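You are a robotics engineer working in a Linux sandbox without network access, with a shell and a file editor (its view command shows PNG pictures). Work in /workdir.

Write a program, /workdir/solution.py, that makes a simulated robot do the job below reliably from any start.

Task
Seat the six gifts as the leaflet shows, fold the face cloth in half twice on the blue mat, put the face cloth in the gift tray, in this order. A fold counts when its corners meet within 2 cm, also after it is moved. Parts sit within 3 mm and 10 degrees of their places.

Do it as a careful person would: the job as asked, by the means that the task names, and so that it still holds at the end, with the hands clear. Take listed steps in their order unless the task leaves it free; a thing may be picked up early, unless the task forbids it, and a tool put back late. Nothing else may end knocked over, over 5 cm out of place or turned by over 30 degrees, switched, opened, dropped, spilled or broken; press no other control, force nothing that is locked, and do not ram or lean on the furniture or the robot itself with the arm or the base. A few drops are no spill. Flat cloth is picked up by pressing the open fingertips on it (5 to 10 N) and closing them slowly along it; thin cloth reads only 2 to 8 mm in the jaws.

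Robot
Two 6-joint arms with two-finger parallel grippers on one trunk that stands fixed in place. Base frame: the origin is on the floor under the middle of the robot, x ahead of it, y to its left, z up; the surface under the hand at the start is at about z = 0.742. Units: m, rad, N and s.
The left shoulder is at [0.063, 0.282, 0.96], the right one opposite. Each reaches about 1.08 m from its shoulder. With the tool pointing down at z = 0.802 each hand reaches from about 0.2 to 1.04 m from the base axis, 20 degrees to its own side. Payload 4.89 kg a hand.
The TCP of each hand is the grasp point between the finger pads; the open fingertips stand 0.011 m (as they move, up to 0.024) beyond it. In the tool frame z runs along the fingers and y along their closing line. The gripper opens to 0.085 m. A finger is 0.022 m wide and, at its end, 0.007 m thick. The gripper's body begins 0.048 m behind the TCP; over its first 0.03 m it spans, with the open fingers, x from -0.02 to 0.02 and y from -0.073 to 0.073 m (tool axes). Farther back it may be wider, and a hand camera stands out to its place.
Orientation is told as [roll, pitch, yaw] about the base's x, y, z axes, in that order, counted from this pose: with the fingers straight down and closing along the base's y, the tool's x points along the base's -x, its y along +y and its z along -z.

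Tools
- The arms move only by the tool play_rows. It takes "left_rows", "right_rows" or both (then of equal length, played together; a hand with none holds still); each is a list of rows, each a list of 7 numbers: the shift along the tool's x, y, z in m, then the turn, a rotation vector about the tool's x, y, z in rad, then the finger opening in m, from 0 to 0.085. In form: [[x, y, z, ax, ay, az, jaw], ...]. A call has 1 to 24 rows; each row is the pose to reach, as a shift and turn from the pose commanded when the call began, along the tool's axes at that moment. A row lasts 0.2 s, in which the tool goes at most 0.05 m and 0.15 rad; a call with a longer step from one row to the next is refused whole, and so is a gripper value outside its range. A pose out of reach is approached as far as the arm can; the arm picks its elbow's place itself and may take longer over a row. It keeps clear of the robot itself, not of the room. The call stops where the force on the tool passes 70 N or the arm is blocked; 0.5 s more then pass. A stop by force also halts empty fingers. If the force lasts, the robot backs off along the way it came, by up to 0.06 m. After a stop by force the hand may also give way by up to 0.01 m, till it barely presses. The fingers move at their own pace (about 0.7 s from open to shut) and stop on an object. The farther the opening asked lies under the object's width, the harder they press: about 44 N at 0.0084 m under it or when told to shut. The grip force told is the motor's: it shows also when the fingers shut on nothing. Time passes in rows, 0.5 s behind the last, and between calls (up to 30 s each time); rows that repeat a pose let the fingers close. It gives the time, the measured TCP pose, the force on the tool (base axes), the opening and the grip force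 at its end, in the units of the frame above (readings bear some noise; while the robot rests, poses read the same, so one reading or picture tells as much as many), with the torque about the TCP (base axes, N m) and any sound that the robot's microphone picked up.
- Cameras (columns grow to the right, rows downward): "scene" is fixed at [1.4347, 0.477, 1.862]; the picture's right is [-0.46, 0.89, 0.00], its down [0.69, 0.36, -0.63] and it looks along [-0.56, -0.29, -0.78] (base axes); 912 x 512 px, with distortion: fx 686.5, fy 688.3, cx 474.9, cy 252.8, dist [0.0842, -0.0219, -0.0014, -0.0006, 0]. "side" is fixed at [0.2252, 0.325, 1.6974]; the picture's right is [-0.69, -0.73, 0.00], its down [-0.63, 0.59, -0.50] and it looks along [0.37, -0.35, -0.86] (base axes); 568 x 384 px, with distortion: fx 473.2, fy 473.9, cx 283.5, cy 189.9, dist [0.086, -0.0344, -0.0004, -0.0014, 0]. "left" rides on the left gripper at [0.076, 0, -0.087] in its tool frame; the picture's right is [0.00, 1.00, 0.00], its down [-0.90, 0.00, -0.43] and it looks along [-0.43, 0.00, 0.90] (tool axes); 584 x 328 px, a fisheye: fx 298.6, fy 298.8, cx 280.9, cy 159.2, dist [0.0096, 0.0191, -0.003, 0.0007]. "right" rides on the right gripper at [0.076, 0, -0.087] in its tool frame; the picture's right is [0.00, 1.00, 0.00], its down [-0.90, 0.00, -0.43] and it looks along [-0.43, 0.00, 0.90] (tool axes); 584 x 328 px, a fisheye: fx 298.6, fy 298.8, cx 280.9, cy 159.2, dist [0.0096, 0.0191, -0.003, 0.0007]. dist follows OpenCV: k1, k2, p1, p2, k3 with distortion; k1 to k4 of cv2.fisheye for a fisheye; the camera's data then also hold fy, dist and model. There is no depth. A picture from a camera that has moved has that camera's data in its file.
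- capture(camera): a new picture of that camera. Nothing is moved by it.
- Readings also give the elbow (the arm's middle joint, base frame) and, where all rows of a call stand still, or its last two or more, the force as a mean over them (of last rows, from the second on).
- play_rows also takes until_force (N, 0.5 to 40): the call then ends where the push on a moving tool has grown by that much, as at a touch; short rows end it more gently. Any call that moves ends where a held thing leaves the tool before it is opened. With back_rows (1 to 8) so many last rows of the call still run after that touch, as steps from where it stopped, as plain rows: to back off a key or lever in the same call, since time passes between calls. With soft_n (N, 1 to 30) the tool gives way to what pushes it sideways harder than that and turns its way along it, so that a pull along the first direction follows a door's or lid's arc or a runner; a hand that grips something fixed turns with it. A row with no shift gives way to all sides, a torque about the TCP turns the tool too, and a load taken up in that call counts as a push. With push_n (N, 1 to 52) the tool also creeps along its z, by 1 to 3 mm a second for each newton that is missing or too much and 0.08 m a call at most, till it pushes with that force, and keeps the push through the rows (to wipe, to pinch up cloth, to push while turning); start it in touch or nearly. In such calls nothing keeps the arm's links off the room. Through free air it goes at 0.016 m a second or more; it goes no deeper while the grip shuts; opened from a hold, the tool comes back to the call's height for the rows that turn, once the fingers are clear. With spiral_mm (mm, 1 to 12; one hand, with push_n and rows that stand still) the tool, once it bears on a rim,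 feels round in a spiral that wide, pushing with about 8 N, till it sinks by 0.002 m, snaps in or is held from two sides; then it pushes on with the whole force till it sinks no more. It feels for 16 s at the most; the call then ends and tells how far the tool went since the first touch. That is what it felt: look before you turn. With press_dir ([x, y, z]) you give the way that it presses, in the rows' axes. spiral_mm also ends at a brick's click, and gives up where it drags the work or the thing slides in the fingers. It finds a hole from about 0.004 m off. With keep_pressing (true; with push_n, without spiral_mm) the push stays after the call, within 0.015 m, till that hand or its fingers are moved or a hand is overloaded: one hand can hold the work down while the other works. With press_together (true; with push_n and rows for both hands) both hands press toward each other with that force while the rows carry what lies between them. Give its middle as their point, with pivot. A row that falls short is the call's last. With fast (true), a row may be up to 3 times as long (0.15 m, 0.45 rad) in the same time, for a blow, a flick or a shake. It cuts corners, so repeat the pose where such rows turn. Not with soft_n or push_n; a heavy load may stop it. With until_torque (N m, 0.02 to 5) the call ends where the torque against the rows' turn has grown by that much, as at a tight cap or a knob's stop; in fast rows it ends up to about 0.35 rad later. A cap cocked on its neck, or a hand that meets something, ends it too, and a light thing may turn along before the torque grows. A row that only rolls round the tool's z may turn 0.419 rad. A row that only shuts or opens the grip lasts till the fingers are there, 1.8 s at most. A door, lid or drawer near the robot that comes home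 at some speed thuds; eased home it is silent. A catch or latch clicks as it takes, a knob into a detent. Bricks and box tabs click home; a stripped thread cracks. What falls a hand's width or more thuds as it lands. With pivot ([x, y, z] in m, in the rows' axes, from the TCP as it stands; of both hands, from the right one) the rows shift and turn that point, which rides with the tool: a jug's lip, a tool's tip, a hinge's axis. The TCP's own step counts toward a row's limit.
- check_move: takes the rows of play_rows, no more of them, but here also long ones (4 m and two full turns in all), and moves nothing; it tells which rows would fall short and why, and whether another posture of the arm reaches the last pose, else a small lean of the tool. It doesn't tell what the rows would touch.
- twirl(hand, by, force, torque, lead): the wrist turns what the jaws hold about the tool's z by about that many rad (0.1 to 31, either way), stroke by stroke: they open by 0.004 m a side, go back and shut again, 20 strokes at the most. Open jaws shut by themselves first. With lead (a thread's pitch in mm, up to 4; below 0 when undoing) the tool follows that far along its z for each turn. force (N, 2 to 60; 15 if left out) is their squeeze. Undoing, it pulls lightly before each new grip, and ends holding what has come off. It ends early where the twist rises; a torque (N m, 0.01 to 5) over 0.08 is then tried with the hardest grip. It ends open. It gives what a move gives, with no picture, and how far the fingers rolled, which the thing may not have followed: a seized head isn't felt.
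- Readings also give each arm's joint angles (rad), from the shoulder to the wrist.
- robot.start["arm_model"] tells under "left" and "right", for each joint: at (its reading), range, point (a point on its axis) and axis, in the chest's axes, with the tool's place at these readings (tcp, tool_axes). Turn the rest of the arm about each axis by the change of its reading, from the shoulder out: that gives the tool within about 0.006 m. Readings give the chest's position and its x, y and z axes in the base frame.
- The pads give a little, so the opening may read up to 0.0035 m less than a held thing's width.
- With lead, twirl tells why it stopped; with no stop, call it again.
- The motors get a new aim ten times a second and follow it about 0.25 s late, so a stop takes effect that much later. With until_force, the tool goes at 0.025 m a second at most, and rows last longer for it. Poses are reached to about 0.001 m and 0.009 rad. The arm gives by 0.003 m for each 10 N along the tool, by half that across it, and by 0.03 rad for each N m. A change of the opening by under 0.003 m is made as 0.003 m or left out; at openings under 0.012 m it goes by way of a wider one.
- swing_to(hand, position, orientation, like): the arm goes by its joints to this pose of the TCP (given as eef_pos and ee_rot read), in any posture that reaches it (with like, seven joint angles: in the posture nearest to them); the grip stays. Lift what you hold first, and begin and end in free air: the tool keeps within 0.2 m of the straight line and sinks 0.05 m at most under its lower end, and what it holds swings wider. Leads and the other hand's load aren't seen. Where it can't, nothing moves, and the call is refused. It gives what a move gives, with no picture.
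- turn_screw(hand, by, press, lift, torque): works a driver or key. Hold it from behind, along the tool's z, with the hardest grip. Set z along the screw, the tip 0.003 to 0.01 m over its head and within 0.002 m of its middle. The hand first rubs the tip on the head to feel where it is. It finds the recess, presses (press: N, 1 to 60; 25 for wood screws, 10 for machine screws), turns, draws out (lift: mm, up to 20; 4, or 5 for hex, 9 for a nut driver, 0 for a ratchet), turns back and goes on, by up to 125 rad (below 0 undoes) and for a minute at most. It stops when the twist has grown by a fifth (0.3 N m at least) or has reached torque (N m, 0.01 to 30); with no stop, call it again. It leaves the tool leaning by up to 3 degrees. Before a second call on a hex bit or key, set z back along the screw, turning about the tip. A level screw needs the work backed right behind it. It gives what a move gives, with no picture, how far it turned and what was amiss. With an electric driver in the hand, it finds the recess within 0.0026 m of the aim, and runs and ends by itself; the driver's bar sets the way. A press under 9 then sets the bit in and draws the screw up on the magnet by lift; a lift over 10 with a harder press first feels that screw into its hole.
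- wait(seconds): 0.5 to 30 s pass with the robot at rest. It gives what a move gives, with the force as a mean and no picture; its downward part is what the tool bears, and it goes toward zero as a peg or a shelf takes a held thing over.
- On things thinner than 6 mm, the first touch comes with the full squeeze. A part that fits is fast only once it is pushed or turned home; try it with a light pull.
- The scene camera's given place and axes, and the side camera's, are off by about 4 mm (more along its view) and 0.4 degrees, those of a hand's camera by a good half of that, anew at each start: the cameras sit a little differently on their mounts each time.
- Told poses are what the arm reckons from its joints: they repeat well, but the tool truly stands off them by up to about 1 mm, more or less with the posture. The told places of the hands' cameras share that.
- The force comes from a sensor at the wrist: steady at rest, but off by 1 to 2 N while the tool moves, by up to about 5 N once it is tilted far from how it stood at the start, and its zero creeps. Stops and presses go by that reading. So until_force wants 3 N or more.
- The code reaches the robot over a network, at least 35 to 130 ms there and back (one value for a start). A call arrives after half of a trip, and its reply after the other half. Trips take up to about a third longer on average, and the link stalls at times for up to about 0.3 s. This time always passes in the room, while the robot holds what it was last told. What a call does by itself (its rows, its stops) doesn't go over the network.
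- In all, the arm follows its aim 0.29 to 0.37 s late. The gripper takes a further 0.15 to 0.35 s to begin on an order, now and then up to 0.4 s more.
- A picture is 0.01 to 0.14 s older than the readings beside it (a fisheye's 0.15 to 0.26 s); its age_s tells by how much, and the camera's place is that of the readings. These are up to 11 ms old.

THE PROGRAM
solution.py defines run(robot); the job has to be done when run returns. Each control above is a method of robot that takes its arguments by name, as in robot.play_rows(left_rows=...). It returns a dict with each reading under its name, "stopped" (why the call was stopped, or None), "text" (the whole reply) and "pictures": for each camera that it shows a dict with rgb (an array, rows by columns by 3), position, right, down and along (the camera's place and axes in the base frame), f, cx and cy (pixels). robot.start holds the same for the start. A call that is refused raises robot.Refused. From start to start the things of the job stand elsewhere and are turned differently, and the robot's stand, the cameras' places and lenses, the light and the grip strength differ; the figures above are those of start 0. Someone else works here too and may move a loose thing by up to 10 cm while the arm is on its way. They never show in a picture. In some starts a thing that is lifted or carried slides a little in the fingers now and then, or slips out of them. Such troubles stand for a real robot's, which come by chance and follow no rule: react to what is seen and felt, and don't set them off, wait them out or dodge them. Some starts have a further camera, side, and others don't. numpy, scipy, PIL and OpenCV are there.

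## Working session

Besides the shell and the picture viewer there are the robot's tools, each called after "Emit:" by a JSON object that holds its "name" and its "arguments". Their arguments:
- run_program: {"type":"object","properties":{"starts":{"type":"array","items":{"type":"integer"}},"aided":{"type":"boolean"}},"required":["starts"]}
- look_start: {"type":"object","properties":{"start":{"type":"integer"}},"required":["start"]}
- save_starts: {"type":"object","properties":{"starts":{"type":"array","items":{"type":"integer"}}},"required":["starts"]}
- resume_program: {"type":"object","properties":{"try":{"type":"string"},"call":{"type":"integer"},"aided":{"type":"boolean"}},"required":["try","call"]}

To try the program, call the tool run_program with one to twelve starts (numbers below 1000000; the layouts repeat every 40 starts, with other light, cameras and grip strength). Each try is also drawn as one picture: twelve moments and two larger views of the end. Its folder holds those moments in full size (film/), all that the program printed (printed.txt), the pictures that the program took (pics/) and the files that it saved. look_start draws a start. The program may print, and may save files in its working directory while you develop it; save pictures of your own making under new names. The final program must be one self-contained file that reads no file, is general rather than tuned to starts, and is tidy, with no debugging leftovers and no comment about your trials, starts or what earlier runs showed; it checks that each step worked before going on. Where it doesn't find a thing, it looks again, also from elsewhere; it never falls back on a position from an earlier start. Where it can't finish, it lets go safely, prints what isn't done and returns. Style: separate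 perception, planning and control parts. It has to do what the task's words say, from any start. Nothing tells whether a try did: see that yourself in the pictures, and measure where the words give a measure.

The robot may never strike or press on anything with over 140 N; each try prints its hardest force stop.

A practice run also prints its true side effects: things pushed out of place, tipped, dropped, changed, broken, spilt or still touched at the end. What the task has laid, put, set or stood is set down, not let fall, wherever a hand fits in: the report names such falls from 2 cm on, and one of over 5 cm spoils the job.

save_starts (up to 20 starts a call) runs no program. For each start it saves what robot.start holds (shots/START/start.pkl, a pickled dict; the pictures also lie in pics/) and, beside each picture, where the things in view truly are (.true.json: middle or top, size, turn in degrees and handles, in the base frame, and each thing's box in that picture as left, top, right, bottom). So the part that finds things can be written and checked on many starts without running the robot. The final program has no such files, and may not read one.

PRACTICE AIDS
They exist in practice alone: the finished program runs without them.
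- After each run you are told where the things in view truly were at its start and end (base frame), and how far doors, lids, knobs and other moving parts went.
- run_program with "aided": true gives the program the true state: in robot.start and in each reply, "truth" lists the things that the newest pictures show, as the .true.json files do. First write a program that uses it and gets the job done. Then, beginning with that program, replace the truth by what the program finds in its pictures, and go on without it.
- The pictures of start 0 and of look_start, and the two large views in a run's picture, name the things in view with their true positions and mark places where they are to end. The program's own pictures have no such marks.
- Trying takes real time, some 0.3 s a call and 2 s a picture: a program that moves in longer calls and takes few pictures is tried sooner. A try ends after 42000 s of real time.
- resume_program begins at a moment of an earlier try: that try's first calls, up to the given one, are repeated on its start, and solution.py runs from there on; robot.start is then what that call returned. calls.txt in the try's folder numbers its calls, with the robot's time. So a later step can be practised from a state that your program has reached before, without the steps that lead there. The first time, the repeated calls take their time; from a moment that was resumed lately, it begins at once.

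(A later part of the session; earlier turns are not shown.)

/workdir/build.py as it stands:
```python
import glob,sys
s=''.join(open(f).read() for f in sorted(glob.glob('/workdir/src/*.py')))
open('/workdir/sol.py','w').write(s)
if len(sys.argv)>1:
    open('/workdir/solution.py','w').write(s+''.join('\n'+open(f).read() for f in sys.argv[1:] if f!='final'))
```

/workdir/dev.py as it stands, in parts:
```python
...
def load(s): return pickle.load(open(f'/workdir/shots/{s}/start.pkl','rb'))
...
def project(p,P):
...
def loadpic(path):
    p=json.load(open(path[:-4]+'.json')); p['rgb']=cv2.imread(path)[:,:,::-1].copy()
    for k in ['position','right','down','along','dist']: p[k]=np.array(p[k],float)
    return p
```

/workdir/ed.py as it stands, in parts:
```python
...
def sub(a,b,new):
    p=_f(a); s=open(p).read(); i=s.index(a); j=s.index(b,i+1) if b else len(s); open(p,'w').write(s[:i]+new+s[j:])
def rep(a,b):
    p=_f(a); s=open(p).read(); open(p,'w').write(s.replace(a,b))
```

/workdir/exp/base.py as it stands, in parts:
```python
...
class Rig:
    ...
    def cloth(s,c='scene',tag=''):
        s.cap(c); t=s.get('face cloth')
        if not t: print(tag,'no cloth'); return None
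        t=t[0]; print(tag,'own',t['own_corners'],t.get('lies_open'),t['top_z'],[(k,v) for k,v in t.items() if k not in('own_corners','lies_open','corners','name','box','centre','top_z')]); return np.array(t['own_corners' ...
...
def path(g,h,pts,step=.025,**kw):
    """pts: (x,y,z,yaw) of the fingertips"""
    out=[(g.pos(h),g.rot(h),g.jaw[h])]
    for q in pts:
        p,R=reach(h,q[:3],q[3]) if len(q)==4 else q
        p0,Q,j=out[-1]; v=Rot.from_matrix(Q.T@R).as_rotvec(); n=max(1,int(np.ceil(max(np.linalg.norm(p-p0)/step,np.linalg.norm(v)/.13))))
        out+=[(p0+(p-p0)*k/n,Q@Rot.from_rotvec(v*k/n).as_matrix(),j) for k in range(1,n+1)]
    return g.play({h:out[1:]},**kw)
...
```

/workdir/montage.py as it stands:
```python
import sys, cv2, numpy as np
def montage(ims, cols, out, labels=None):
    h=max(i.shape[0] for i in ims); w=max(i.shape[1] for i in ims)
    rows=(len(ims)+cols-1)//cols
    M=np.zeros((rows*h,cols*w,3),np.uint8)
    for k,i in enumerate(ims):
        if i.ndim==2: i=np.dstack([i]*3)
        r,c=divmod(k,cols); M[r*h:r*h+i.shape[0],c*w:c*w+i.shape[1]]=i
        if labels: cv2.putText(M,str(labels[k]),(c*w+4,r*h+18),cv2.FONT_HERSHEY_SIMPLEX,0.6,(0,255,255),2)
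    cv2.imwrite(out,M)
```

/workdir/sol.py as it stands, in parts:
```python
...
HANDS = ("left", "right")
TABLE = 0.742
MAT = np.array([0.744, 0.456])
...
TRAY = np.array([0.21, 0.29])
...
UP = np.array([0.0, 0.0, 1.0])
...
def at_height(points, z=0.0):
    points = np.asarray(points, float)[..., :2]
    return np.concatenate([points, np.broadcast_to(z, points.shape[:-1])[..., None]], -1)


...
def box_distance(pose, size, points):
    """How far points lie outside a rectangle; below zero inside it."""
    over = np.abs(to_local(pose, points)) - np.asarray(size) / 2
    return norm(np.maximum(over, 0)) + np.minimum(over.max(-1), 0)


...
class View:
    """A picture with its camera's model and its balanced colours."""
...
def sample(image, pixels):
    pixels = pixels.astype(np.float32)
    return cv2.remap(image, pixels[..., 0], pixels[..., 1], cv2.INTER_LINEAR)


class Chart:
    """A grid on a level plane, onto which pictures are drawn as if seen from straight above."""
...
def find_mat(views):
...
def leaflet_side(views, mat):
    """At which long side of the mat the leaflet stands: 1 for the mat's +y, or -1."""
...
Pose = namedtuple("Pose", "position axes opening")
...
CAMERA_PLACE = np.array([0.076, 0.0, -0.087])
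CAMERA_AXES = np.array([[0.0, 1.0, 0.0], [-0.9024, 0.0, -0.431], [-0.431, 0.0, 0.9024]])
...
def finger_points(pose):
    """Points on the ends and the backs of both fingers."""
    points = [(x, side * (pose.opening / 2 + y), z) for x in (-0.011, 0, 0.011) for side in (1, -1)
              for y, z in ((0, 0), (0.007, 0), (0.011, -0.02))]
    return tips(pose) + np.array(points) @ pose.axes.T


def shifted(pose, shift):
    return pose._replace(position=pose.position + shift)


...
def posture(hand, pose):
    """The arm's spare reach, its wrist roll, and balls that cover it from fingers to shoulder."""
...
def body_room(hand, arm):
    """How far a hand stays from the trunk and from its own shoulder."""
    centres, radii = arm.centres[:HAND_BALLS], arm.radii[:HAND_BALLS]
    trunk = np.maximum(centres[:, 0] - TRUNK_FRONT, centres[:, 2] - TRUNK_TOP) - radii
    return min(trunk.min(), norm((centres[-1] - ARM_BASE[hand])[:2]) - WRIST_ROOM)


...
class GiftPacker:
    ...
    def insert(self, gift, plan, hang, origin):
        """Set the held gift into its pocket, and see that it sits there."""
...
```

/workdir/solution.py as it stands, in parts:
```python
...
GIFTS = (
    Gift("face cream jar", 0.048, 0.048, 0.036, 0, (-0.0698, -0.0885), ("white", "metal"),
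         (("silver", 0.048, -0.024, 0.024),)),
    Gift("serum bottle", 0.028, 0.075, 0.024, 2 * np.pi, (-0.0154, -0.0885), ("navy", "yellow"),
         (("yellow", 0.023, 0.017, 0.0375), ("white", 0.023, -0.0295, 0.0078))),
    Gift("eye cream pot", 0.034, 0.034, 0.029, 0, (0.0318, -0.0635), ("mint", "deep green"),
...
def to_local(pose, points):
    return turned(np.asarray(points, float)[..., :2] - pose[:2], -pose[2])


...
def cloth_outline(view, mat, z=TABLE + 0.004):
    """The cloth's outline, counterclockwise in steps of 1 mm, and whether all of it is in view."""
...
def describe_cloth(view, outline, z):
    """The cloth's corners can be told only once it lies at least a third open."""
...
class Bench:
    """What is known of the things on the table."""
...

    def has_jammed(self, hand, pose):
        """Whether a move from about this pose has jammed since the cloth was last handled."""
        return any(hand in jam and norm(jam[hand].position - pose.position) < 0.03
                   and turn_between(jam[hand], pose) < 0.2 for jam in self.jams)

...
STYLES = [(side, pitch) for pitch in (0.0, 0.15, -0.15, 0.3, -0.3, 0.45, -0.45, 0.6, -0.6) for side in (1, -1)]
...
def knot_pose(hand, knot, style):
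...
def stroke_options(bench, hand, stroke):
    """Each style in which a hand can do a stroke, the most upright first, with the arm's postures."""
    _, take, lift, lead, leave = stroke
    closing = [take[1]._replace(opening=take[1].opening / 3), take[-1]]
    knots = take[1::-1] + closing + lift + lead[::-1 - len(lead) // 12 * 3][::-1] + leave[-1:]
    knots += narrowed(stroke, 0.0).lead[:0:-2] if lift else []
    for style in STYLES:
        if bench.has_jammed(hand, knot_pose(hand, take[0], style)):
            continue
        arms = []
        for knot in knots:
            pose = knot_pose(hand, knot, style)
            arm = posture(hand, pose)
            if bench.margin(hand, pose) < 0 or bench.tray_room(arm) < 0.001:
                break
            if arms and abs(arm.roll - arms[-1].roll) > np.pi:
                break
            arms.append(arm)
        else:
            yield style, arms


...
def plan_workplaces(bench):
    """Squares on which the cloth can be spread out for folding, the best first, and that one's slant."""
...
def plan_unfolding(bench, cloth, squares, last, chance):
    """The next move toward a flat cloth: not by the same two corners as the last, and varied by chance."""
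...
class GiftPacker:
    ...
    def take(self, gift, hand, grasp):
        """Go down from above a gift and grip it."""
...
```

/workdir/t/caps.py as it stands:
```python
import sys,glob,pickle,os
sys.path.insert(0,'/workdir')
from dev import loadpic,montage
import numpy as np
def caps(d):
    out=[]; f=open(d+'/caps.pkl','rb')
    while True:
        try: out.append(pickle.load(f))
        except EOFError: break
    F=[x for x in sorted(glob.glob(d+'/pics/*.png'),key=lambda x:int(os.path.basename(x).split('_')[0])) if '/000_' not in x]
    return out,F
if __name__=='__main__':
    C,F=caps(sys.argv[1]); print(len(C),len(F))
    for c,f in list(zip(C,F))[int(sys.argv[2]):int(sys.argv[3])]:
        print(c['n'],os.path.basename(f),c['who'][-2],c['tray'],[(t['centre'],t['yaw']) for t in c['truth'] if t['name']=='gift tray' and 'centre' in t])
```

```bash
cd /workdir && tail -c +29001 src/60_control.py; cat src/65_control_cloth.py src/90_run.py
```

```text
  self.lower(plan.hand, self.held_at(gift, plan, hang, spot))
        self.release(plan.hand)
        self.bench.loose[gift] = spot

    def insert(self, gift, plan, hang, origin):
        """Set the held gift into its pocket, and see that it sits there."""
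        arms, hand = self.arms, plan.hand
        try:
            self.hover(gift, plan, hang)
        except Setback:
            if arms.holds(hand):
                self.put_aside(gift, plan._replace(turn=0.0), hang, origin)
                self.eyes.find_tray()
            raise
        if self.lower(hand, self.held_at(gift, plan, hang, self.bench.pocket(gift))) > 0.0065:
            arms.play({hand: [arms.pose(hand)] * 3}, push_n=7, spiral_mm=4)
        self.release(hand)
        arms.grip(hand, OPEN)
        view = self.eyes.view(hand)
        self.eyes.track_tray(view)
        if not sits_in([view], gift, self.bench.pocket(gift)):
            raise Setback(f"the {gift.name} did not go into its pocket")
        self.bench.seated.add(gift)

    def hover(self, gift, plan, hang):
        """Carry the gift on until a close view shows its pocket right under it."""
        for _ in range(4):
            aim = self.bench.pocket(gift)
            self.carry(gift, plan, hang, aim)
            if not self.eyes.track_tray(self.eyes.view(plan.hand)):
                self.eyes.find_tray([self.eyes.view(camera) for camera in self.eyes.fixed], False)
            elif norm(self.bench.pocket(gift).pose[:2] - aim.pose[:2]) < 0.008:
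                return
        raise Setback("the pocket could not be measured")


class ClothHands:
    """Does strokes on the cloth."""

    def __init__(self, arms, eyes, bench):
        self.arms, self.eyes, self.bench = arms, eyes, bench

    def handle(self, plan, cloth, pace=0.03):
        """Carry out a plan; where it jams, the next one has to begin from other poses."""
        earlier, self.bench.jams = self.bench.jams, []
        if plan is None:
            raise Setback("no hand reaches the face cloth")
        try:
            self.do_strokes(plan, cloth, pace)
        except Jam:
            self.bench.jams = earlier + [{hand: poses[0] for hand, poses in plan.poses("take").items()}]
            raise

    def do_strokes(self, plan, cloth, pace):
        self.get_ready(plan, cloth)
        take = plan.poses("take")
        grips = {"pinch": self.pinch, "grope": self.grope, "scoop": self.scoop, "touch": self.touch}
        for kind, grip in grips.items():
            poses = {hand: take[hand] for hand, stroke in plan.strokes.items() if stroke.grip == kind}
            if poses:
                grip(poses)
        if all(stroke.lift for stroke in plan.strokes.values()):
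            self.lead(plan.poses("lift"), pace)
            plan = self.pull_taut(plan) if len(take) == 2 else plan
        self.lead(plan.poses("lead"), pace)
        leave = plan.poses("leave")
        self.arms.follow({hand: poses[:1] for hand, poses in leave.items()}, step=0.003, turn=0.05)
        self.arms.follow({hand: poses[1:] for hand, poses in leave.items()}, step=0.01)
        for hand in leave:
            self.arms.rise(hand, CLOTH_HOVER)

    def get_ready(self, plan, cloth):
        """Bring the hands to the start of their strokes, and see that the cloth still lies as it did."""
        ways = plan.poses("take", "lift", "lead", "leave")
        goals = {hand: way[0] for hand, way in ways.items()}
        for hand in goals if len(goals) == 1 else ():
            self.arms.clear_way(hand, ways[hand])
        for hand in (*goals, *goals):
            if not self.arms.is_at(hand, goals[hand]):
                self.arms.travel(hand, goals[hand], berth=0.0)
        if not all(self.arms.is_at(*goal) for goal in goals.items()):
            raise Jam("the arms are in each other's way")
        hand = next(iter(goals))
        if not lies_as_before(self.eyes.view(hand), cloth.outline, goals[hand].position):
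            raise Setback("the face cloth has moved")

    def pinch(self, take):
        """Press the open fingertips on the cloth and close them along it."""
        self.arms.follow({hand: [shifted(poses[1], UP * 0.02)] for hand, poses in take.items()}, step=0.02)
        self.arms.follow({hand: poses[1:2] for hand, poses in take.items()}, step=0.004, until_force=6)
        paths = {}
        for hand, poses in take.items():
            now, slide = self.arms.pose(hand), at_height(tips(poses[2]) - tips(poses[1]))
            paths[hand] = [Pose(now.position + t * slide, now.axes, PINCH * (1 - t))
                           for t in np.clip(np.arange(-3, 8) / 6, 0, 1)]
        self.arms.play(paths, push_n=7)
        self.expect_cloth(take)

    def touch(self, take):
        self.arms.follow({hand: [shifted(poses[1], UP * 0.012)] for hand, poses in take.items()}, step=0.02)
        self.arms.follow({hand: poses[1:2] for hand, poses in take.items()}, step=0.003)

    def scoop(self, take):
        """Set the open fingertips down across a hem and close them along the cloth."""
        self.touch(take)
        self.close(take)

    def grope(self, take):
        """Scoop where it is not known how thick the cloth lies."""
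        raised = {}
        for hand, poses in take.items():
            self.arms.move(hand, shifted(poses[1], UP * 0.025), step=0.02)
            touched = self.arms.move(hand, poses[1], step=0.004, until_force=10)
            rise = touched * (self.arms.pose(hand).position - poses[1].position) * UP
            raised[hand] = [shifted(pose, rise) for pose in poses]
        self.close(raised)

    def close(self, take):
        self.arms.play({hand: poses[2:] + poses[-1:] * 3 for hand, poses in take.items()})
        self.expect_cloth(take)

    def expect_cloth(self, hands):
        if min(self.arms.width(hand) for hand in hands) < 0.002:
            raise Setback("the fingers did not get the face cloth")

    def lead(self, ways, pace):
        """Lead the cloth along; if it slips from one of two hands, the other still brings it down."""
        try:
            self.arms.follow(ways, step=pace)
        except Slip:
            hand = next(filter(self.arms.holds, ways), None)
            if hand is None:
                raise
            passed = norm(np.array([pose.position for pose in ways[hand]]) - self.arms.pose(hand).position).argmin()
            self.arms.follow({hand: way[passed:] for hand, way in ways.items()}, step=pace)

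    def pull_taut(self, plan):
        """Part the hands until the hem between them is straight; gives the plan for that width."""
        def apart(poses):
            return norm(np.subtract(*map(tips, poses)))

        ends = {hand: poses[:1] for hand, poses in plan.poses("lead").items()}
        limits = apart(self.arms.poses().values()), apart(sum(ends.values(), []))
        with suppress(Slip):
            if all(map(self.arms.holds, HANDS)):
                self.arms.follow(ends, step=0.0015, until_force=3.5)
        share = np.interp(apart(self.arms.poses().values()) - 0.008, limits, (0, 1))
        return plan._replace(strokes={hand: narrowed(stroke, share) for hand, stroke in plan.strokes.items()})


class ClothFolder:
    """Spreads the face cloth, folds it twice and lays it in the tray; it starts over if corners miss."""

    def __init__(self, arms, eyes, bench):
        self.arms, self.eyes, self.bench = arms, eyes, bench
        self.hands = ClothHands(arms, eyes, bench)
        self.random = np.random.default_rng(0)
        self.top_corners = []
        self.stowed = None

    def pack(self):
        for hand in HANDS:
            persist(self.arms, partial(self.eyes.calibrate, hand), 3, "the tray could not be measured")
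        persist(self.arms, self.fold_and_stow, 10, "the face cloth could not be packed")

    def fold_and_stow(self):
        """Do what is left to do, and see that the cloth lies folded in the tray."""
        place, self.stowed = self.stowed, None
        if place is None:
            cloth, plan = self.spread(*plan_workplaces(self.bench))
            cloth, strip, lower = self.fold_once(cloth, plan)
            cloth, stack = self.fold_again(cloth, strip, lower)
            place = self.stow(cloth, stack)
        self.stowed = self.check_stowed(place)

    def spread(self, workplaces, least):
        """Lay the cloth out until it is flat where it can be folded; gives it and the plan for that."""
        relaid, last = 0, None
        for count in range(20):
            try:
                cloth = self.eyes.find_cloth()
                cloth, self.top_corners = cloth._replace(corners=self.top_corners or cloth.corners), []
                quad = open_square(cloth)
                plan = None if quad is None else plan_relaying(self.bench, quad, workplaces)
                lenience = relaid if plan else 3
                if quad is not None and unevenness(cloth.outline, quad) < 0.009 + 0.003 * lenience:
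                    folding = min((plan_folding(self.bench, np.roll(quad, k, 0)) for k in range(4)), key=slant)
                    if slant(folding) < least + 0.35 + 0.5 * lenience:
                        return cloth, folding
                relaid += quad is not None
                plan = plan or plan_unfolding(self.bench, cloth, workplaces, last,
                                              lambda: self.random.normal(0, 0.02 * count))
                self.hands.handle(plan, cloth)
                self.bench.cloth, last = workplaces[0], plan
            except Setback as setback:
                self.arms.back_off(setback)
        raise Setback("it could not be spread out")

    def pat(self, cloth, stack, layers):
        plan = plan_pat(self.bench, stack, layers)
        if plan:
            self.hands.handle(plan, cloth)

    def align(self, cloth, quad, k, layers, goal):
        """Nudge the top layer's corner to a goal; gives the hems there."""
        hems = self.eyes.hems_at(quad, k, layers)
        for _ in range(3):
            miss = goal(hems) - hems.top
            plan = 0.007 < norm(miss) < 0.035 and plan_nudge(
                self.bench, hems.top + 0.038 * direction(bisector(quad, k)), 1.2 * miss, layers)
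            if not plan:
                break
            self.hands.handle(plan, cloth, 0.004)
            hems = self.eyes.hems_at(quad, k, layers)
        return hems

    def expect_meeting(self, quad, *piles):
        """Each pile holds the corners that are to meet at a corner of the quad, with the top one first."""
        gap = max(norm(a - b) for pile in piles for a, b in itertools.combinations(pile, 2))
        if gap > CORNER_GAP:
            self.top_corners = [Corner(pile[0], bisector(quad, k), np.pi / 4, 1.0, True)
                                for k, pile in enumerate(piles)]
            raise Setback(f"its corners lie {1000 * gap:.0f} mm apart")

    def fold_once(self, cloth, plan):
        """Gives the cloth, the strip that it has become, and both corners at the end that stays down."""
        bottoms = [self.eyes.hems_at(plan.strip, k, 1).outer for k in (0, 1)]
        self.hands.handle(plan.handling, cloth)
        cloth, strip = self.eyes.find_folded(plan.strip, 2)
        lead = LAYER_LEAD * unit(strip[1] - strip[0])
        piles = np.array([[self.align(cloth, strip, k, 2, lambda _: bottom + lead).top, bottom]
                          for k, bottom in enumerate(bottoms)])
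        self.expect_meeting(strip, *piles)
        strip[:2] = piles.mean(1) - lead / 2
        return cloth, strip, piles[1]

    def fold_again(self, cloth, strip, lower):
        """Gives the cloth and the stack that it has become."""
        self.hands.handle(best_hand(self.bench, second_fold_stroke(strip)), cloth)
        cloth, stack = self.eyes.find_folded(stack_of(strip), 4)
        self.pat(cloth, stack, 4)
        along, across = unit(stack[0] - stack[[3, 1]])
        goal = lower.mean(0) - along * ((lower[0] - lower[1]) @ along / 2 + 0.001) - CARRY_CREEP * across
        hems = self.align(cloth, stack, 0, 4, lambda _: goal)
        self.expect_meeting(stack, [hems.top, hems.outer, *lower])
        return cloth, stack + hems.outer - stack[0]

    def stow(self, cloth, stack):
        """Gives where the corners of the stack should then be."""
        persist(self.arms, partial(self.eyes.view_insert, HANDS, 0.0, 0.25), 3, "the tray could not be measured")
        plan = plan_stowing(self.bench, stack)
        self.hands.handle(plan and plan.handling, cloth, 0.012)
        self.bench.cloth = plan.place
        return plan.place

    def check_stowed(self, place):
        """Gives the corners of the stack, once it is seen inside the compartment with its folds kept."""
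        cloth, stack = self.eyes.find_folded(place, IN_TRAY)
        if self.bench.part_distance(COMPARTMENT, cloth.outline).max() > 0.006:
            raise Setback("it does not lie inside its compartment")
        self.pat(cloth, stack, IN_TRAY)
        hems = self.eyes.hems_at(stack, 0, IN_TRAY)
        lower = self.eyes.lower_corners(hems.outer, bisector(stack, 0))
        self.expect_meeting(stack, [hems.top, *hems.jutting, *lower])
        return stack


def run(robot):
    bench = Bench()
    arms = Arms(robot, bench)
    eyes = Eyes(robot, arms, bench)
    packer, folder = GiftPacker(arms, eyes, bench), ClothFolder(arms, eyes, bench)
    try:
        persist(arms, eyes.survey, 3, "the bench could not be surveyed")
        packer.seat_all()
        folder.pack()
        if not packer.all_seated():
            packer.seat_all()
            folder.pack()
        print("Done: the six gifts are seated, and the face cloth lies folded twice in the tray.")
    except Unfinished as trouble:
        print(f"Stopped: {trouble}.")
        for gift in packer.unseated():
            print(f"Not done: the {gift.name} is not seated.")
        if folder.stowed is None:
            print("Not done: the face cloth does not lie folded twice in the tray.")
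    finally:
        arms.withdraw()
```

```bash
cd /workdir && cat exp/dbg.py; cat t/show.py; ls runs/066_start564/ runs/066_start564/pics | head -80
```

```text
import pickle,functools,traceback
np.set_printoptions(precision=4,suppress=True,linewidth=250)
LOG=open('log.txt','w'); TR={}; ST={'n':0,'t':0}
def log(*a): print(f"[{ST['n']} t{ST['t']:.0f}]",*a,file=LOG,flush=True)
class Spy:
    def __init__(s,r): s.r=r; s.start=r.start; s.Refused=r.Refused; s.note(r.start)
    def note(s,r):
        ST['t']=r.get('time',ST['t'])
        for n in {t['name'] for t in r.get('truth') or []}: TR[n]=[t for t in r['truth'] if t['name']==n]
    def __getattr__(s,n):
        def f(**k):
            r=getattr(s.r,n)(**k); ST['n']+=1; s.note(r)
            if r.get('stopped') and 'as was asked' not in r['stopped']: log('STOP',r['stopped'])
            if 'sound' in r.get('text','').lower(): log('SOUND',[l for l in r['text'].split('\n') if 'sound' in l.lower()])
            if n=='capture':
                with open('caps.pkl','ab') as o: pickle.dump(dict(n=ST['n'],t=ST['t'],cam=k['camera'],truth=r.get('truth'),width=ST['arms'].readings.get(k['camera']+'_width'),mount=ST['eyes'].mounts.get(k['camera']),mat=ST['eyes'].bench.mat,tray=ST['eyes'].bench.tray,who=[f.name for f in traceback.extract_stack()[-8:-1] if f.name!='g']),o)
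            return r
        return f
def after(cls,name,fn=None):
    o=getattr(cls,name) if cls else globals()[name]
    def g(*a,**k):
        try: r=o(*a,**k)
        except (Setback,Unfinished) as e:
            A=ST['arms']; getattr(e,'logged',0) or log(name,'!!',str(e)[:70],*([[(A.width(h),A.readings[h+'_grip_force']) for h in HANDS]] if 'fingers' in str(e) else [l[:5]+l[l.find('('):] for l in A.readings['text'].split('\n') if 'out of reach' in l] if 'short' in str(e) else [])); e.logged=1; raise
        if fn: fn(r,*a,**k)
        return r
    setattr(cls,name,g) if cls else globals().__setitem__(name,g)
def terr(gift,pose):
    T=TR.get('guest soap' if 'soap' in gift.name else gift.name)
    if not T: return 'no truth'
    t=min(T,key=lambda t:norm(t['centre'][:2]-pose[:2])); return f"err {((pose[:2]-t['centre'][:2])*1000).round(1)} {wrap(np.degrees(pose[2])-t['yaw'],np.degrees(gift.period)) if gift.period else 0:.0f}deg foot {t['foot_top_z'][0]} tilt {t['tilt']}"
after(Arms,'__init__',lambda r,s,*a: ST.update(arms=s)); after(Eyes,'__init__',lambda r,s,*a: ST.update(eyes=s))
after(Eyes,'calibrate',lambda r,s,h: log('mount',h,(s.mounts[h]*1000).round(1),'tray',s.bench.tray,[t['centre'] for t in TR.get('gift tray',[]) if 'centre' in t]))
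after(GiftPacker,'approach',lambda r,s,g: log(g.name,r[0].hand,np.round(r[0][1:],3),r[1] or '',terr(g,s.bench.loose[g].pose)))
after(GiftPacker,'seat',lambda r,s,g: log('   seated',terr(g,s.bench.pocket(g).pose))); after(Arms,'travel')
after(GiftPacker,'lower',lambda r,s,h,e: log('   touch %.1f'%(r*1000),s.arms.force(h)))
after(Eyes,'check_gifts',lambda r,s: log('CHECK',len(s.bench.seated),[terr(g,s.bench.pocket(g).pose) for g in GIFTS if g not in s.bench.seated or 'foot 0.766 tilt 0' not in terr(g,s.bench.pocket(g).pose)]))
after(Arms,'play',lambda r,s,p,**k: 'spiral_mm' in k and log('   spiral',[l[:200] for l in s.readings['text'].split('\n') if ':' not in l[:22] or 'spiral' in l][:2],((s.pose(list(p)[0]).position-list(p.values())[0][0].position)*1000).round(1)))
after(Eyes,'track_tray',lambda r,s,v: r or log('tray lost'))
def own(): return np.array(TR['face cloth'][0]['own_corners'])
def fc(r,s,*a,**k):
    with open('state%d.pkl'%ST['n'],'wb') as o: pickle.dump(dict(mat=s.bench.mat,tray=s.bench.tray,leaf=s.bench.leaflet_sides,mounts=s.mounts,cloth=s.bench.cloth),o)
    if 'face cloth' not in TR: return log('cloth',round(area(r.outline)/CLOTH**2,2))
    K=own(); log('cloth area %.2f true %.2f'%(area(r.outline)/CLOTH**2,TR['face cloth'][0]['lies_open']),'sides',(norm(K-np.roll(K,-1,0))*1000).round().astype(int),'diag',(norm(K[:2]-K[2:])*1000).round().astype(int),'cand',' '.join('%d:%d/%.1f'%(norm(K[:,:2]-c.point).argmin(),norm(K[:,:2]-c.point).min()*1000,c.likeness) for c in r.corners))
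after(Eyes,'find_cloth',fc)
EV=open('ev.pkl','ab')
def ev(kind,**k): pickle.dump(dict(kind=kind,n=ST['n'],t=ST['t'],**k),EV); EV.flush()
mm=lambda a:(np.array(a)*1000).round().astype(int)
def gr(nm):
    def f(r,s,S):
        ST.update(w=[round(s.arms.width(h)*1000,1) for h in S],tk=[tips(S[h][1]) for h in S]); log('   '+nm,[(h[0],round(s.arms.width(h)*1000,1),round(s.arms.readings[h+'_grip_force']),'tilt %.2f'%np.arcsin(abs(S[h][1].axes[2,0]))) for h in S])
    after(ClothHands,nm,f)
for nm in ('pinch','scoop','grope'): gr(nm)
def rdy(r,s,P,o):
    ST.update(f0={h:s.arms.force(h)[2] for h in HANDS},plan=P,K0='face cloth' in TR and own())
    if 'face cloth' in TR: log('   aim',[(h[0],int(norm(own()[:,:2]-k.take[1].point[:2]).argmin()),round(norm(own()[:,:2]-k.take[1].point[:2]).min()*1000)) for h,k in P.strokes.items()])
after(ClothHands,'get_ready',rdy); after(ClothHands,'handle')
after(ClothHands,'touch',lambda r,s,S: ST.update(force=[round(float(s.arms.force(h)[2]-ST['f0'][h]),1) for h in S]))
after(ClothHands,'pull_taut',lambda r,s,p: log('   taut',mm(norm(np.subtract(*map(tips,s.arms.poses().values())))),[round(float(norm(s.arms.force(h)[:2])),1) for h in HANDS],mm([s.arms.width(h) for h in HANDS]),[int(direction(k.lead[0].heading)@(k.lead[1].point-k.lead[0].point)[:2]>0) for k in p.strokes.values()]))
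after(None,'unevenness',lambda r,o,q: log('   uneven %.1f'%(r*1000),mm(norm(q-np.roll(q,1,0)))))
def spr(r,s,w,l):
    if TR:
        K=own()[:,:2]; st=r[1].strip; bm,bs=(int(norm(K-p).argmin()) for p in st[:2]); ST['ord']=[bs,(2*bs-bm)%4,(2*bm-bs)%4,bm]
    log('ORDER',ST.get('ord'),'slant',round(r[1].slant,2),round(l,2)); ev('spread')
after(ClothFolder,'spread',spr)
def KK(): return own()[ST['ord']] if TR and 'ord' in ST else None
def hem(r,s,q,k,l):
    K=KK(); ev('hems',hems=tuple(r),quad=q.copy(),k=k,l=l,K=K)
    if K is None: return log('   hems',l,k,mm(r.top-r.outer))
    u,v=(unit(q[1]-q[0]),q[1]-q[2]) if l<3 else (unit(q[0]-q[3]+q[1]-q[2]),q[0]-q[1]); v=leftward(u)*np.sign(leftward(u)@v); B=np.array([u,v]).T; P=K[:,:2]
    if l==2: log('   F1 corner',k,'lead',mm((P[2-k]-P[3-3*k])@B),'top err',mm((r.top-P[2-k])@B))
    if l>3 and k==0: log('   F2' if l==4 else '   END','u',mm((P-P[0])@u),'v',mm((P-P[0])@v),'z',mm(K[:,2]-TABLE),'top err',mm((r.top-P[3])@B),'outer err',mm(r.outer@B-(P@B).max(0)),'SPREAD %.1f'%(norm(P[:,None]-P).max()*1000))
after(Eyes,'hems_at',hem)
after(Eyes,'find_folded',lambda r,s,e,l: TR and ev({2:'F1',4:'F2',5:'END'}[l],K0=ST['K0'][ST['ord']],K1=KK(),quad=r[1].copy(),exp=e,slant=ST['plan'].slant,depth=dict(SCOOP_DEPTH),inset=dict(SCOOP_INSET),var=ST.get('var'),w=ST['w'],tk=ST['tk'],force=ST['force'],tray=s.bench.tray))
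after(None,'plan_nudge',lambda r,b,p,sh,l: log('   nudge',mm(sh),slant(r)))
for nm in ('fold_once','fold_again','stow'): after(ClothFolder,nm)
_run=run
def run(robot):
    t=time.time()
    try: _run(Spy(robot))
    finally: log('real',round(time.time()-t))
def ln(r,s,g,p):
    T=TR.get('guest soap' if 'soap' in g.name else g.name); c=r[1].centre if r[1] else p
    t=T and min(T,key=lambda t:norm(t['centre']-c)); b=s.bench
    log('  LIE',g.name[:5],'%.2f'%r[0],'at',mm(to_local(b.tray,c)),mm(c[2]-TABLE),'tilt',r[1] and round(np.degrees(np.arccos(np.clip(r[1].axes[2,2],-1,1)))),*(('/',t['tilt'],'err',mm(norm(c-t['centre']))) if t else ()))
    ev('drop',g=GIFTS.index(g),views=(ST.get('n0',0),ST['n1'],ST['n']),true=t,place=p,fit=r[1] and tuple(r[1]),seated=[GIFTS.index(x) for x in b.seated],loose={GIFTS.index(x):tuple(v) for x,v in b.loose.items()})
after(Eyes,'lie_near',ln); _ci=Eyes.circle
def ci(s,p): ST['n1']=ST['n']; return _ci(s,p)
Eyes.circle=ci
def pt(r,*a):
    gr=r and r.grip; r and log('  TURN %s w%.0f+%.0f p%.0f>%.0f r%.0f up%d'%(gr.hand[0],gr.grasp.opening*1e3,(gr.opening-gr.grasp.opening)*1e3,np.degrees(np.arcsin(gr.grasp.axes[2,0])),np.degrees(gr.pitch),np.degrees(np.arcsin(gr.grasp.axes[2,1])),gr.upright))
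after(None,'plan_turning',pt)
after(None,'plan_coaxing',lambda r,*a: log('  COAX',r and mm(r[2]))); after(GiftPacker,'recover')
after(ClothFolder,'check_stowed',lambda r,s,p: log('DONE',*((TR['face cloth'][0]['lies_open'],TR['face cloth'][0]['top_z']) if TR else ()),'margin',mm(s.bench.part_distance(COMPARTMENT,s.bench.cloth).max())))
after(ClothFolder,'expect_meeting',lambda r,s,q,*P: log('   gap',mm(max(norm(a-b) for p in P for a,b in itertools.combinations(p,2)))))
_pe=persist
def persist(arms,step,*a):
    def st():
        try: return step()
        except (ValueError,IndexError,cv2.error): log('ERROR !!',traceback.format_exc()[-900:]); raise
    return _pe(arms,st,*a)
"""python t/show.py W run_start:n,n,.. ...  -> the last capture at or before each call"""
import sys; sys.path.insert(0,'/workdir/t')
from caps import *; import cv2
W=int(sys.argv[1]); ims=[];names=[]
for a in sys.argv[2:]:
    d,ns=a.split(':'); r,s=d.split('_'); C,F=caps('runs/%s_start%s'%(r,s))
    for n in map(int,ns.split(',')):
        c,f=[(c,f) for c,f in zip(C,F) if c['n']<=n][-1]; ims.append(cv2.resize(cv2.imread(f),(W,W*328//584),interpolation=cv2.INTER_AREA)); names.append('%s:%d'%(s,c['n']))
montage(ims,min(len(ims),1760//W),'v/m0.png',names)
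runs/066_start564/:
calls.txt
caps.pkl
ev.pkl
film
film.png
log.txt
pics
printed.txt
solution.py
state157.pkl
state170.pkl
state181.pkl
state203.pkl
state221.pkl
state246.pkl
state287.pkl
state326.pkl
state339.pkl
state351.pkl
state368.pkl
state382.pkl
state395.pkl
state407.pkl
state426.pkl
state446.pkl
state462.pkl
state485.pkl
state517.pkl
state548.pkl
state563.pkl
state579.pkl
state591.pkl
state604.pkl
state621.pkl
state641.pkl
state663.pkl
state705.pkl
state737.pkl

runs/066_start564/pics:
000_left.json
000_left.png
000_right.json
000_right.png
000_scene.json
000_scene.png
000_side.json
000_side.png
003_right.json
003_right.png
006_left.json
006_left.png
008_left.json
008_left.png
011_left.json
011_left.png
013_left.json
013_left.png
021_left.json
021_left.png
029_left.json
029_left.png
033_left.json
033_left.png
045_right.json
045_right.png
047_right.json
047_right.png
050_right.json
050_right.png
053_right.json
053_right.png
055_right.json
055_right.png
058_right.json
058_right.png
061_right.json
061_right.png
065_right.json
```

```bash
cd /workdir && python t/show.py 584 066_564:170,172,181
```

```text
(no output)
```

View /workdir/v/m0.png

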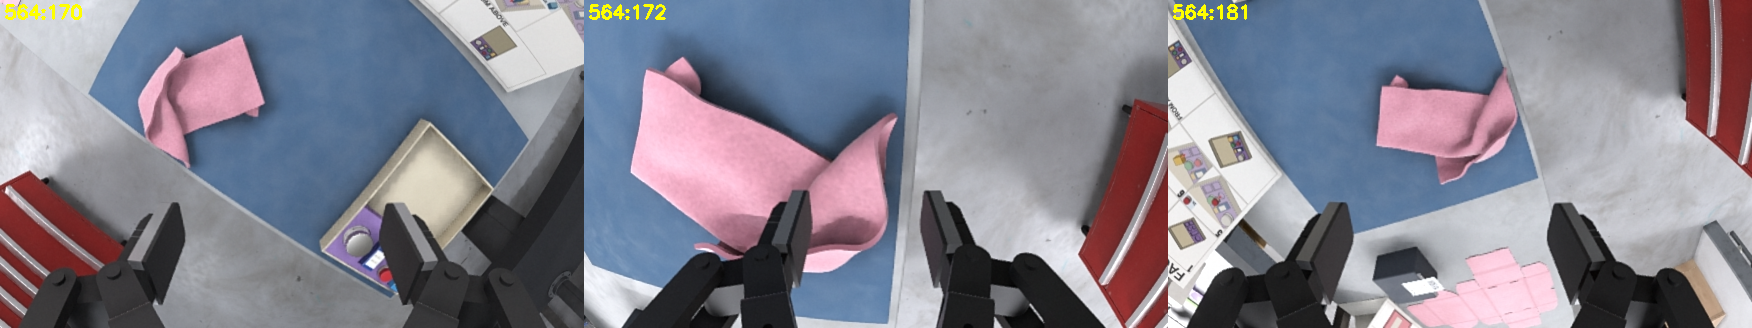

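```bash
cd /workdir && python build.py && cat t/caps.py | head -30; cat > /tmp/a.py <<'E'
import sys; sys.path.insert(0,'/workdir/t'); sys.path.insert(0,'/workdir')
from caps import *; from sol import *; import json,pickle
np.set_printoptions(precision=4,suppress=True)
C,F=caps('runs/066_start564')
for c,f in zip(C,F):
    if c['n'] in(170,172,181):
        j=json.load(open(f[:-4]+'.json')); ax=np.array([j[k] for k in('right','down','along')]); tool=ax.T@CAMERA_AXES
        tcp=np.array(j['position'])-tool@CAMERA_PLACE
        p=Pose(tcp,tool,c['width']); fp=finger_points(p)
        print(c['n'],c['cam'],tcp,c['mat'],'fingers out of mat',box_distance(c['mat'],MAT,fp).max(), 'tray',box_distance(c['tray'],TRAY,fp).min()); print(tool)
        arm=posture(c['cam'],shifted(p,-UP*0.08)); print(body_room(c['cam'],arm),arm.slack,arm.roll)
        for t in c['truth']:
            if t['name'] in('face cloth',): print(np.array(t['own_corners']))
        print([t['name'] for t in c['truth']])
E
python /tmp/a.py; tail -20 runs/066_start564/printed.txt | cut -c1-600; ls runs/066_start564/film
```

```text
import sys,glob,pickle,os
sys.path.insert(0,'/workdir')
from dev import loadpic,montage
import numpy as np
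def caps(d):
    out=[]; f=open(d+'/caps.pkl','rb')
    while True:
        try: out.append(pickle.load(f))
        except EOFError: break
    F=[x for x in sorted(glob.glob(d+'/pics/*.png'),key=lambda x:int(os.path.basename(x).split('_')[0])) if '/000_' not in x]
    return out,F
if __name__=='__main__':
    C,F=caps(sys.argv[1]); print(len(C),len(F))
    for c,f in list(zip(C,F))[int(sys.argv[2]):int(sys.argv[3])]:
        print(c['n'],os.path.basename(f),c['who'][-2],c['tray'],[(t['centre'],t['yaw']) for t in c['truth'] if t['name']=='gift tray' and 'centre' in t])
170 left [0.7825 0.014  1.123 ] [ 0.71 -0.03  3.02] fingers out of mat -0.13372546526627987 tray 0.15153636587794395
[[ 0.4909 -0.8679  0.0758]
 [-0.8582 -0.4967 -0.13  ]
 [ 0.1505 -0.0011 -0.9886]]
0.53614876376 0.06306758387872813 2.4161622309706043
[[0.81  0.04  0.758]
 [0.811 0.016 0.771]
 [0.871 0.177 0.751]
 [0.954 0.007 0.782]]
['gift tray', 'face cream jar', 'serum bottle', 'eye cream pot', 'lip balm pot', 'guest soap', 'guest soap', 'face cloth', 'blue mat', 'gift tray', 'gift leaflet']
172 left [0.8892 0.1616 0.8467] [ 0.71 -0.03  3.02] fingers out of mat 0.019392062299658064 tray 0.28147726495064684
[[-0.993   0.1182 -0.0077]
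 [ 0.1185  0.9907 -0.0673]
 [-0.0004 -0.0677 -0.9977]]
0.6006015683199999 0.060310457899473535 0.009267720697394679
[[0.81  0.04  0.758]
 [0.811 0.016 0.771]
 [0.871 0.177 0.751]
 [0.954 0.007 0.782]]
['gift tray', 'face cream jar', 'serum bottle', 'eye cream pot', 'lip balm pot', 'guest soap', 'guest soap', 'face cloth', 'blue mat', 'gift tray', 'gift leaflet']
181 left [0.8061 0.1294 1.1023] [ 0.71 -0.03  3.02] fingers out of mat -0.004067075895708067 tray 0.18115165162531438
[[-0.858   0.4969  0.1299]
 [ 0.492   0.8678 -0.0698]
 [-0.1474  0.004  -0.989 ]]
0.5052800452145033 0.1021773065820093 -0.3275253901123371
[[0.81  0.04  0.758]
 [0.811 0.016 0.771]
 [0.881 0.184 0.751]
 [1.007 0.002 0.775]]
['gift tray', 'face cream jar', 'serum bottle', 'eye cream pot', 'lip balm pot', 'guest soap', 'guest soap', 'face cloth', 'blue mat', 'gift tray', 'gift leaflet']
Done: the six gifts are seated, and the face cloth lies folded twice in the tray.
00_0s.png
01_68s.png
02_126s.png
03_187s.png
04_294s.png
05_465s.png
06_715s.png
07_937s.png
08_1159s.png
09_1358s.png
10_1590s.png
11_1888s.png
```

```bash
cd /workdir && cp -r src src_old10 && cat ed.py t/end3.py && python - <<'E'
from ed import *
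rep('''    _, take, lift, lead, leave = stroke
    closing =''','''    _, take, lift, lead, leave = stroke
    if not bench.bears_fingers(knot_pose(hand, take[1], STYLES[0])):
        return
    closing =''')
rep('''    def has_jammed(self, hand, pose):''','''    def bears_fingers(self, pose):
        """Whether the fingers stand on the mat, as the table may end beside it, or else amid the cloth."""
        allowed = max(0.008, box_distance(self.mat, MAT, self.cloth.mean(0)) + 0.04 if len(self.cloth) else 0.0)
        return box_distance(self.mat, MAT, finger_points(pose)).max() < allowed

    def has_jammed(self, hand, pose):''')
E
python build.py && python build.py final && awk 'length>120' solution.py | wc -l; python -m pyflakes solution.py 2>&1 | head; python -c "import solution"; wc solution.py
```

```text
import glob
def _f(a):
    F=[f for f in sorted(glob.glob('/workdir/src/*.py')) if a in open(f).read()]; assert len(F)==1 and open(F[0]).read().count(a)==1,(a,F); return F[0]
def sub(a,b,new):
    p=_f(a); s=open(p).read(); i=s.index(a); j=s.index(b,i+1) if b else len(s); open(p,'w').write(s[:i]+new+s[j:])
def rep(a,b):
    p=_f(a); s=open(p).read(); open(p,'w').write(s.replace(a,b))
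import glob,re,numpy as np,sys
for f in sorted(sum((glob.glob('/workdir/runs/%s_*/log.txt'%r) for r in sys.argv[1:]),[])):
    L=[l for l in open(f) if ' END u' in l]
    if not L: continue
    u,v,z=[np.array(x.split(),float) for x in re.findall(r' [uvz] \[(.*?)\]',L[-1])]
    P=np.stack([u,v,z],1); D=np.linalg.norm(P[:,None]-P,axis=2); H=np.linalg.norm(P[:,None,:2]-P[:,:2],axis=2)
    print(f[-11:-8],'h%.0f 3d%.0f mir%.0f z%.0f'%(H.max(),D.max(),max(D[0,1],D[1,2],D[2,3],D[0,3]),np.ptp(z)),end=' | ')
0
python3.13: No module named pyflakes
  2712  16413 135228 solution.py
```

```bash
cd /workdir && cat > /tmp/a.py <<'E'
import sys; sys.path.insert(0,'/workdir/t'); sys.path.insert(0,'/workdir')
from caps import *; from sol import *; import json,pickle
n=0
for d in sorted(glob.glob('runs/06*_*')+glob.glob('runs/05[7-9]_*')):
    try: C,F=caps(d)
    except Exception as e: continue
    for c,f in zip(C,F):
        if 'get_ready' in c['who'] and c['cam'] in HANDS:
            j=json.load(open(f[:-4]+'.json')); ax=np.array([j[k] for k in('right','down','along')]); tool=ax.T@CAMERA_AXES
            tcp=np.array(j['position'])-tool@CAMERA_PLACE; n+=1
            o=box_distance(c['mat'],MAT,finger_points(Pose(tcp,tool,min(c['width'],.085)))).max()
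            if o>-0.003: print(d,c['n'],round(o*1000),c['who'][-6:-2])
print(n)
E
python /tmp/a.py
```

```text
runs/057_start400 191 22 ['spread', 'handle']
runs/057_start403 128 -3 ['spread', 'handle']
runs/058_start419 213 18 ['spread', 'handle']
runs/058_start420 630 10 ['spread', 'handle']
runs/059_start422 130 5 ['spread', 'handle']
runs/059_start431 136 4 ['spread', 'handle']
runs/059_start431 231 -2 ['stow', 'handle']
runs/060_start434 252 0 ['stow', 'handle']
runs/060_start436 214 7 ['spread', 'handle']
runs/060_start438 291 27 ['spread', 'handle']
runs/060_start462 142 3 ['spread', 'handle']
runs/060_start462 200 -1 ['spread', 'handle']
runs/060_start462 538 2 ['spread', 'handle']
runs/063_start502 479 22 ['spread', 'handle']
runs/064_start520 280 0 ['spread', 'handle']
runs/064_start520 425 17 ['spread', 'handle']
runs/064_start521 581 25 ['spread', 'handle']
runs/064_start524 176 35 ['spread', 'handle']
runs/065_start540 173 15 ['spread', 'handle', 'do_strokes']
runs/065_start540 590 8 ['spread', 'handle', 'do_strokes']
runs/065_start540 828 7 ['spread', 'handle', 'do_strokes']
runs/065_start540 885 7 ['spread', 'handle', 'do_strokes']
runs/065_start540 921 12 ['spread', 'handle', 'do_strokes']
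runs/065_start554 540 -2 ['st', 'fold_and_stow', 'stow']
runs/065_start556 242 15 ['spread', 'handle', 'do_strokes']
runs/065_start556 443 28 ['spread', 'handle', 'do_strokes']
runs/065_start556 639 3 ['spread', 'handle', 'do_strokes']
runs/065_start556 887 16 ['spread', 'handle', 'do_strokes']
runs/066_start560 138 17 ['spread', 'handle', 'do_strokes']
runs/066_start563 483 21 ['spread', 'handle', 'do_strokes']
runs/066_start564 172 19 ['spread', 'handle', 'do_strokes']
runs/066_start564 184 28 ['spread', 'handle', 'do_strokes']
runs/066_start564 355 40 ['spread', 'handle', 'do_strokes']
runs/066_start564 384 -1 ['spread', 'handle', 'do_strokes']
runs/066_start564 593 3 ['spread', 'handle', 'do_strokes']
runs/066_start572 533 46 ['spread', 'handle', 'do_strokes']
2358
```

```bash
cd /workdir && cat > /tmp/a.py <<'E'
import sys; sys.path.insert(0,'/workdir')
from dev import load,montage; from sol import *
ims=[]
for s in range(0,40,2):
    S=load(s); V=[View(p) for k,p in S['pictures'].items()]; mat=find_mat(V); side=leaflet_side(V,mat)
    v=View(S['pictures']['scene']); ch=Chart(mat+[0,0,np.pi*(side>0)],MAT+[.5,.2],.004)
    im=sample(v.rgb,v.project(at_height(ch.points,TABLE))).astype(np.uint8)[...,::-1].copy(); ims.append(im)
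montage(ims,5,'v/m0.png',[str(s) for s in range(0,40,2)])
E
python /tmp/a.py
```

```text
(no output)
```

View /workdir/v/m0.png

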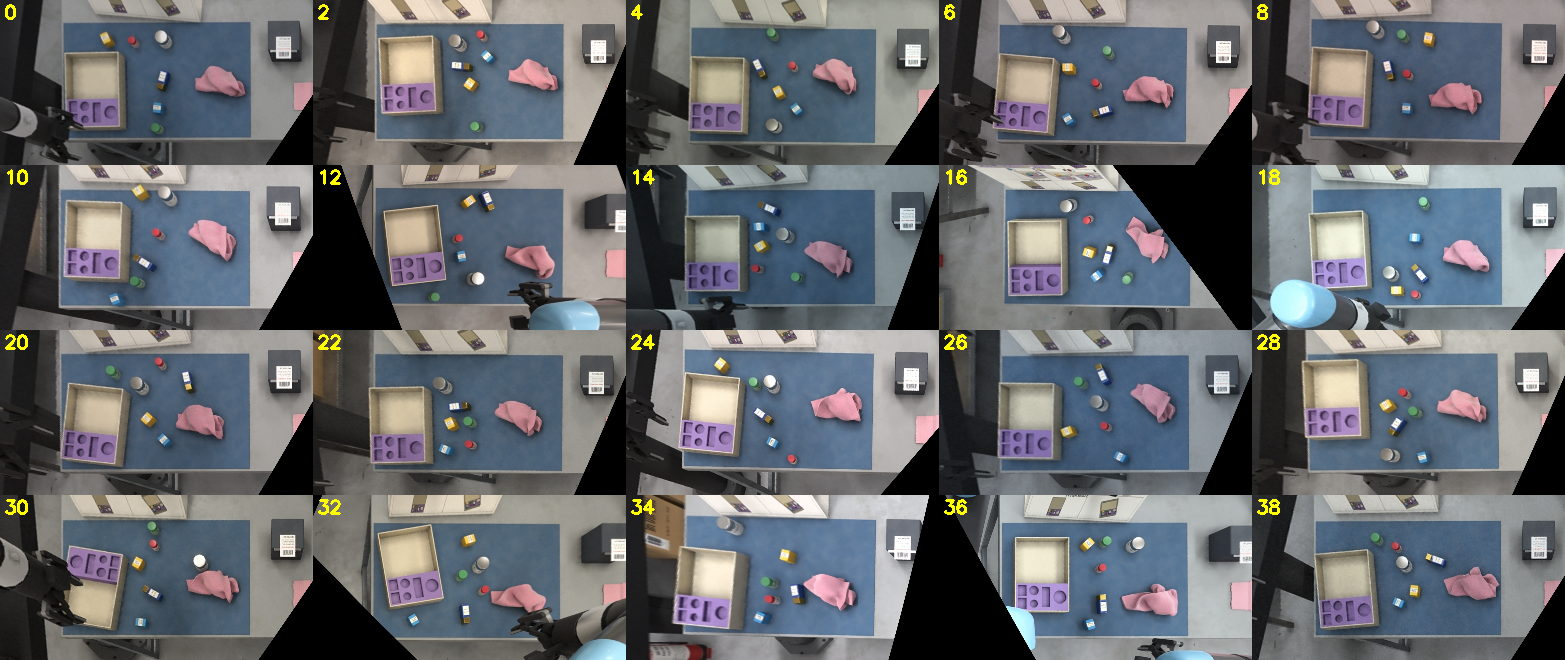

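```bash
cd /workdir && python - <<'E'
from ed import *
sub('    def bears_fingers(self, pose):','    def has_jammed','''    def bears_fingers(self, pose):
        """Whether the fingers stay inside the table's edge, which runs along the mat across from the leaflet."""
        outward = -self.leaflet_sides[0] * to_local(self.mat, finger_points(pose))[:, 1]
        return outward.max() < MAT[1] / 2 + 0.008

''')
E
python build.py && python build.py final && awk 'length>120' solution.py | wc -l; python -c "import solution"; cat > /tmp/a.py <<'E'
import sys; sys.path.insert(0,'/workdir/t'); sys.path.insert(0,'/workdir')
from caps import *; from sol import *; import json,pickle
d='runs/066_start564'; C,F=caps(d)
for n in (170,181):
    st=pickle.load(open(f'{d}/state{n}.pkl','rb')); b=Bench(); b.mat,b.tray,b.leaflet_sides,b.cloth=st['mat'],st['tray'],st['leaf'],st['cloth']; b.seated=set(GIFTS)
    c,f=[(c,f) for c,f in zip(C,F) if c['n']==n][0]; v=View(loadpic(f),None,c['mount'],c['width']); o,_=cloth_outline(v,b.mat); cl=describe_cloth(v,o,TABLE+.004)
    W,l=plan_workplaces(b); t=time.time(); P=plan_unfolding(b,cl,W,None,lambda:0.)
    print(n,b.leaflet_sides,{h:(k.grip,to_local(b.mat,k.take[1].point).round(3)) for h,k in P.strokes.items()},time.time()-t)
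E
python /tmp/a.py; grep -n -i -E "print\(|pickle|open\(|truth|\bstarts? [0-9]|trial|debug" solution.py
```

```text
0
170 (1,) {'left': ('pinch', array([-0.13 , -0.058]))} 2.0314579010009766
181 (1,) {'left': ('pinch', array([-0.134, -0.049]))} 1.4712061882019043
1985:    def _open(self, hand):
2704:        print("Done: the six gifts are seated, and the face cloth lies folded twice in the tray.")
2706:        print(f"Stopped: {trouble}.")
2708:            print(f"Not done: the {gift.name} is not seated.")
2710:            print("Not done: the face cloth does not lie folded twice in the tray.")
```

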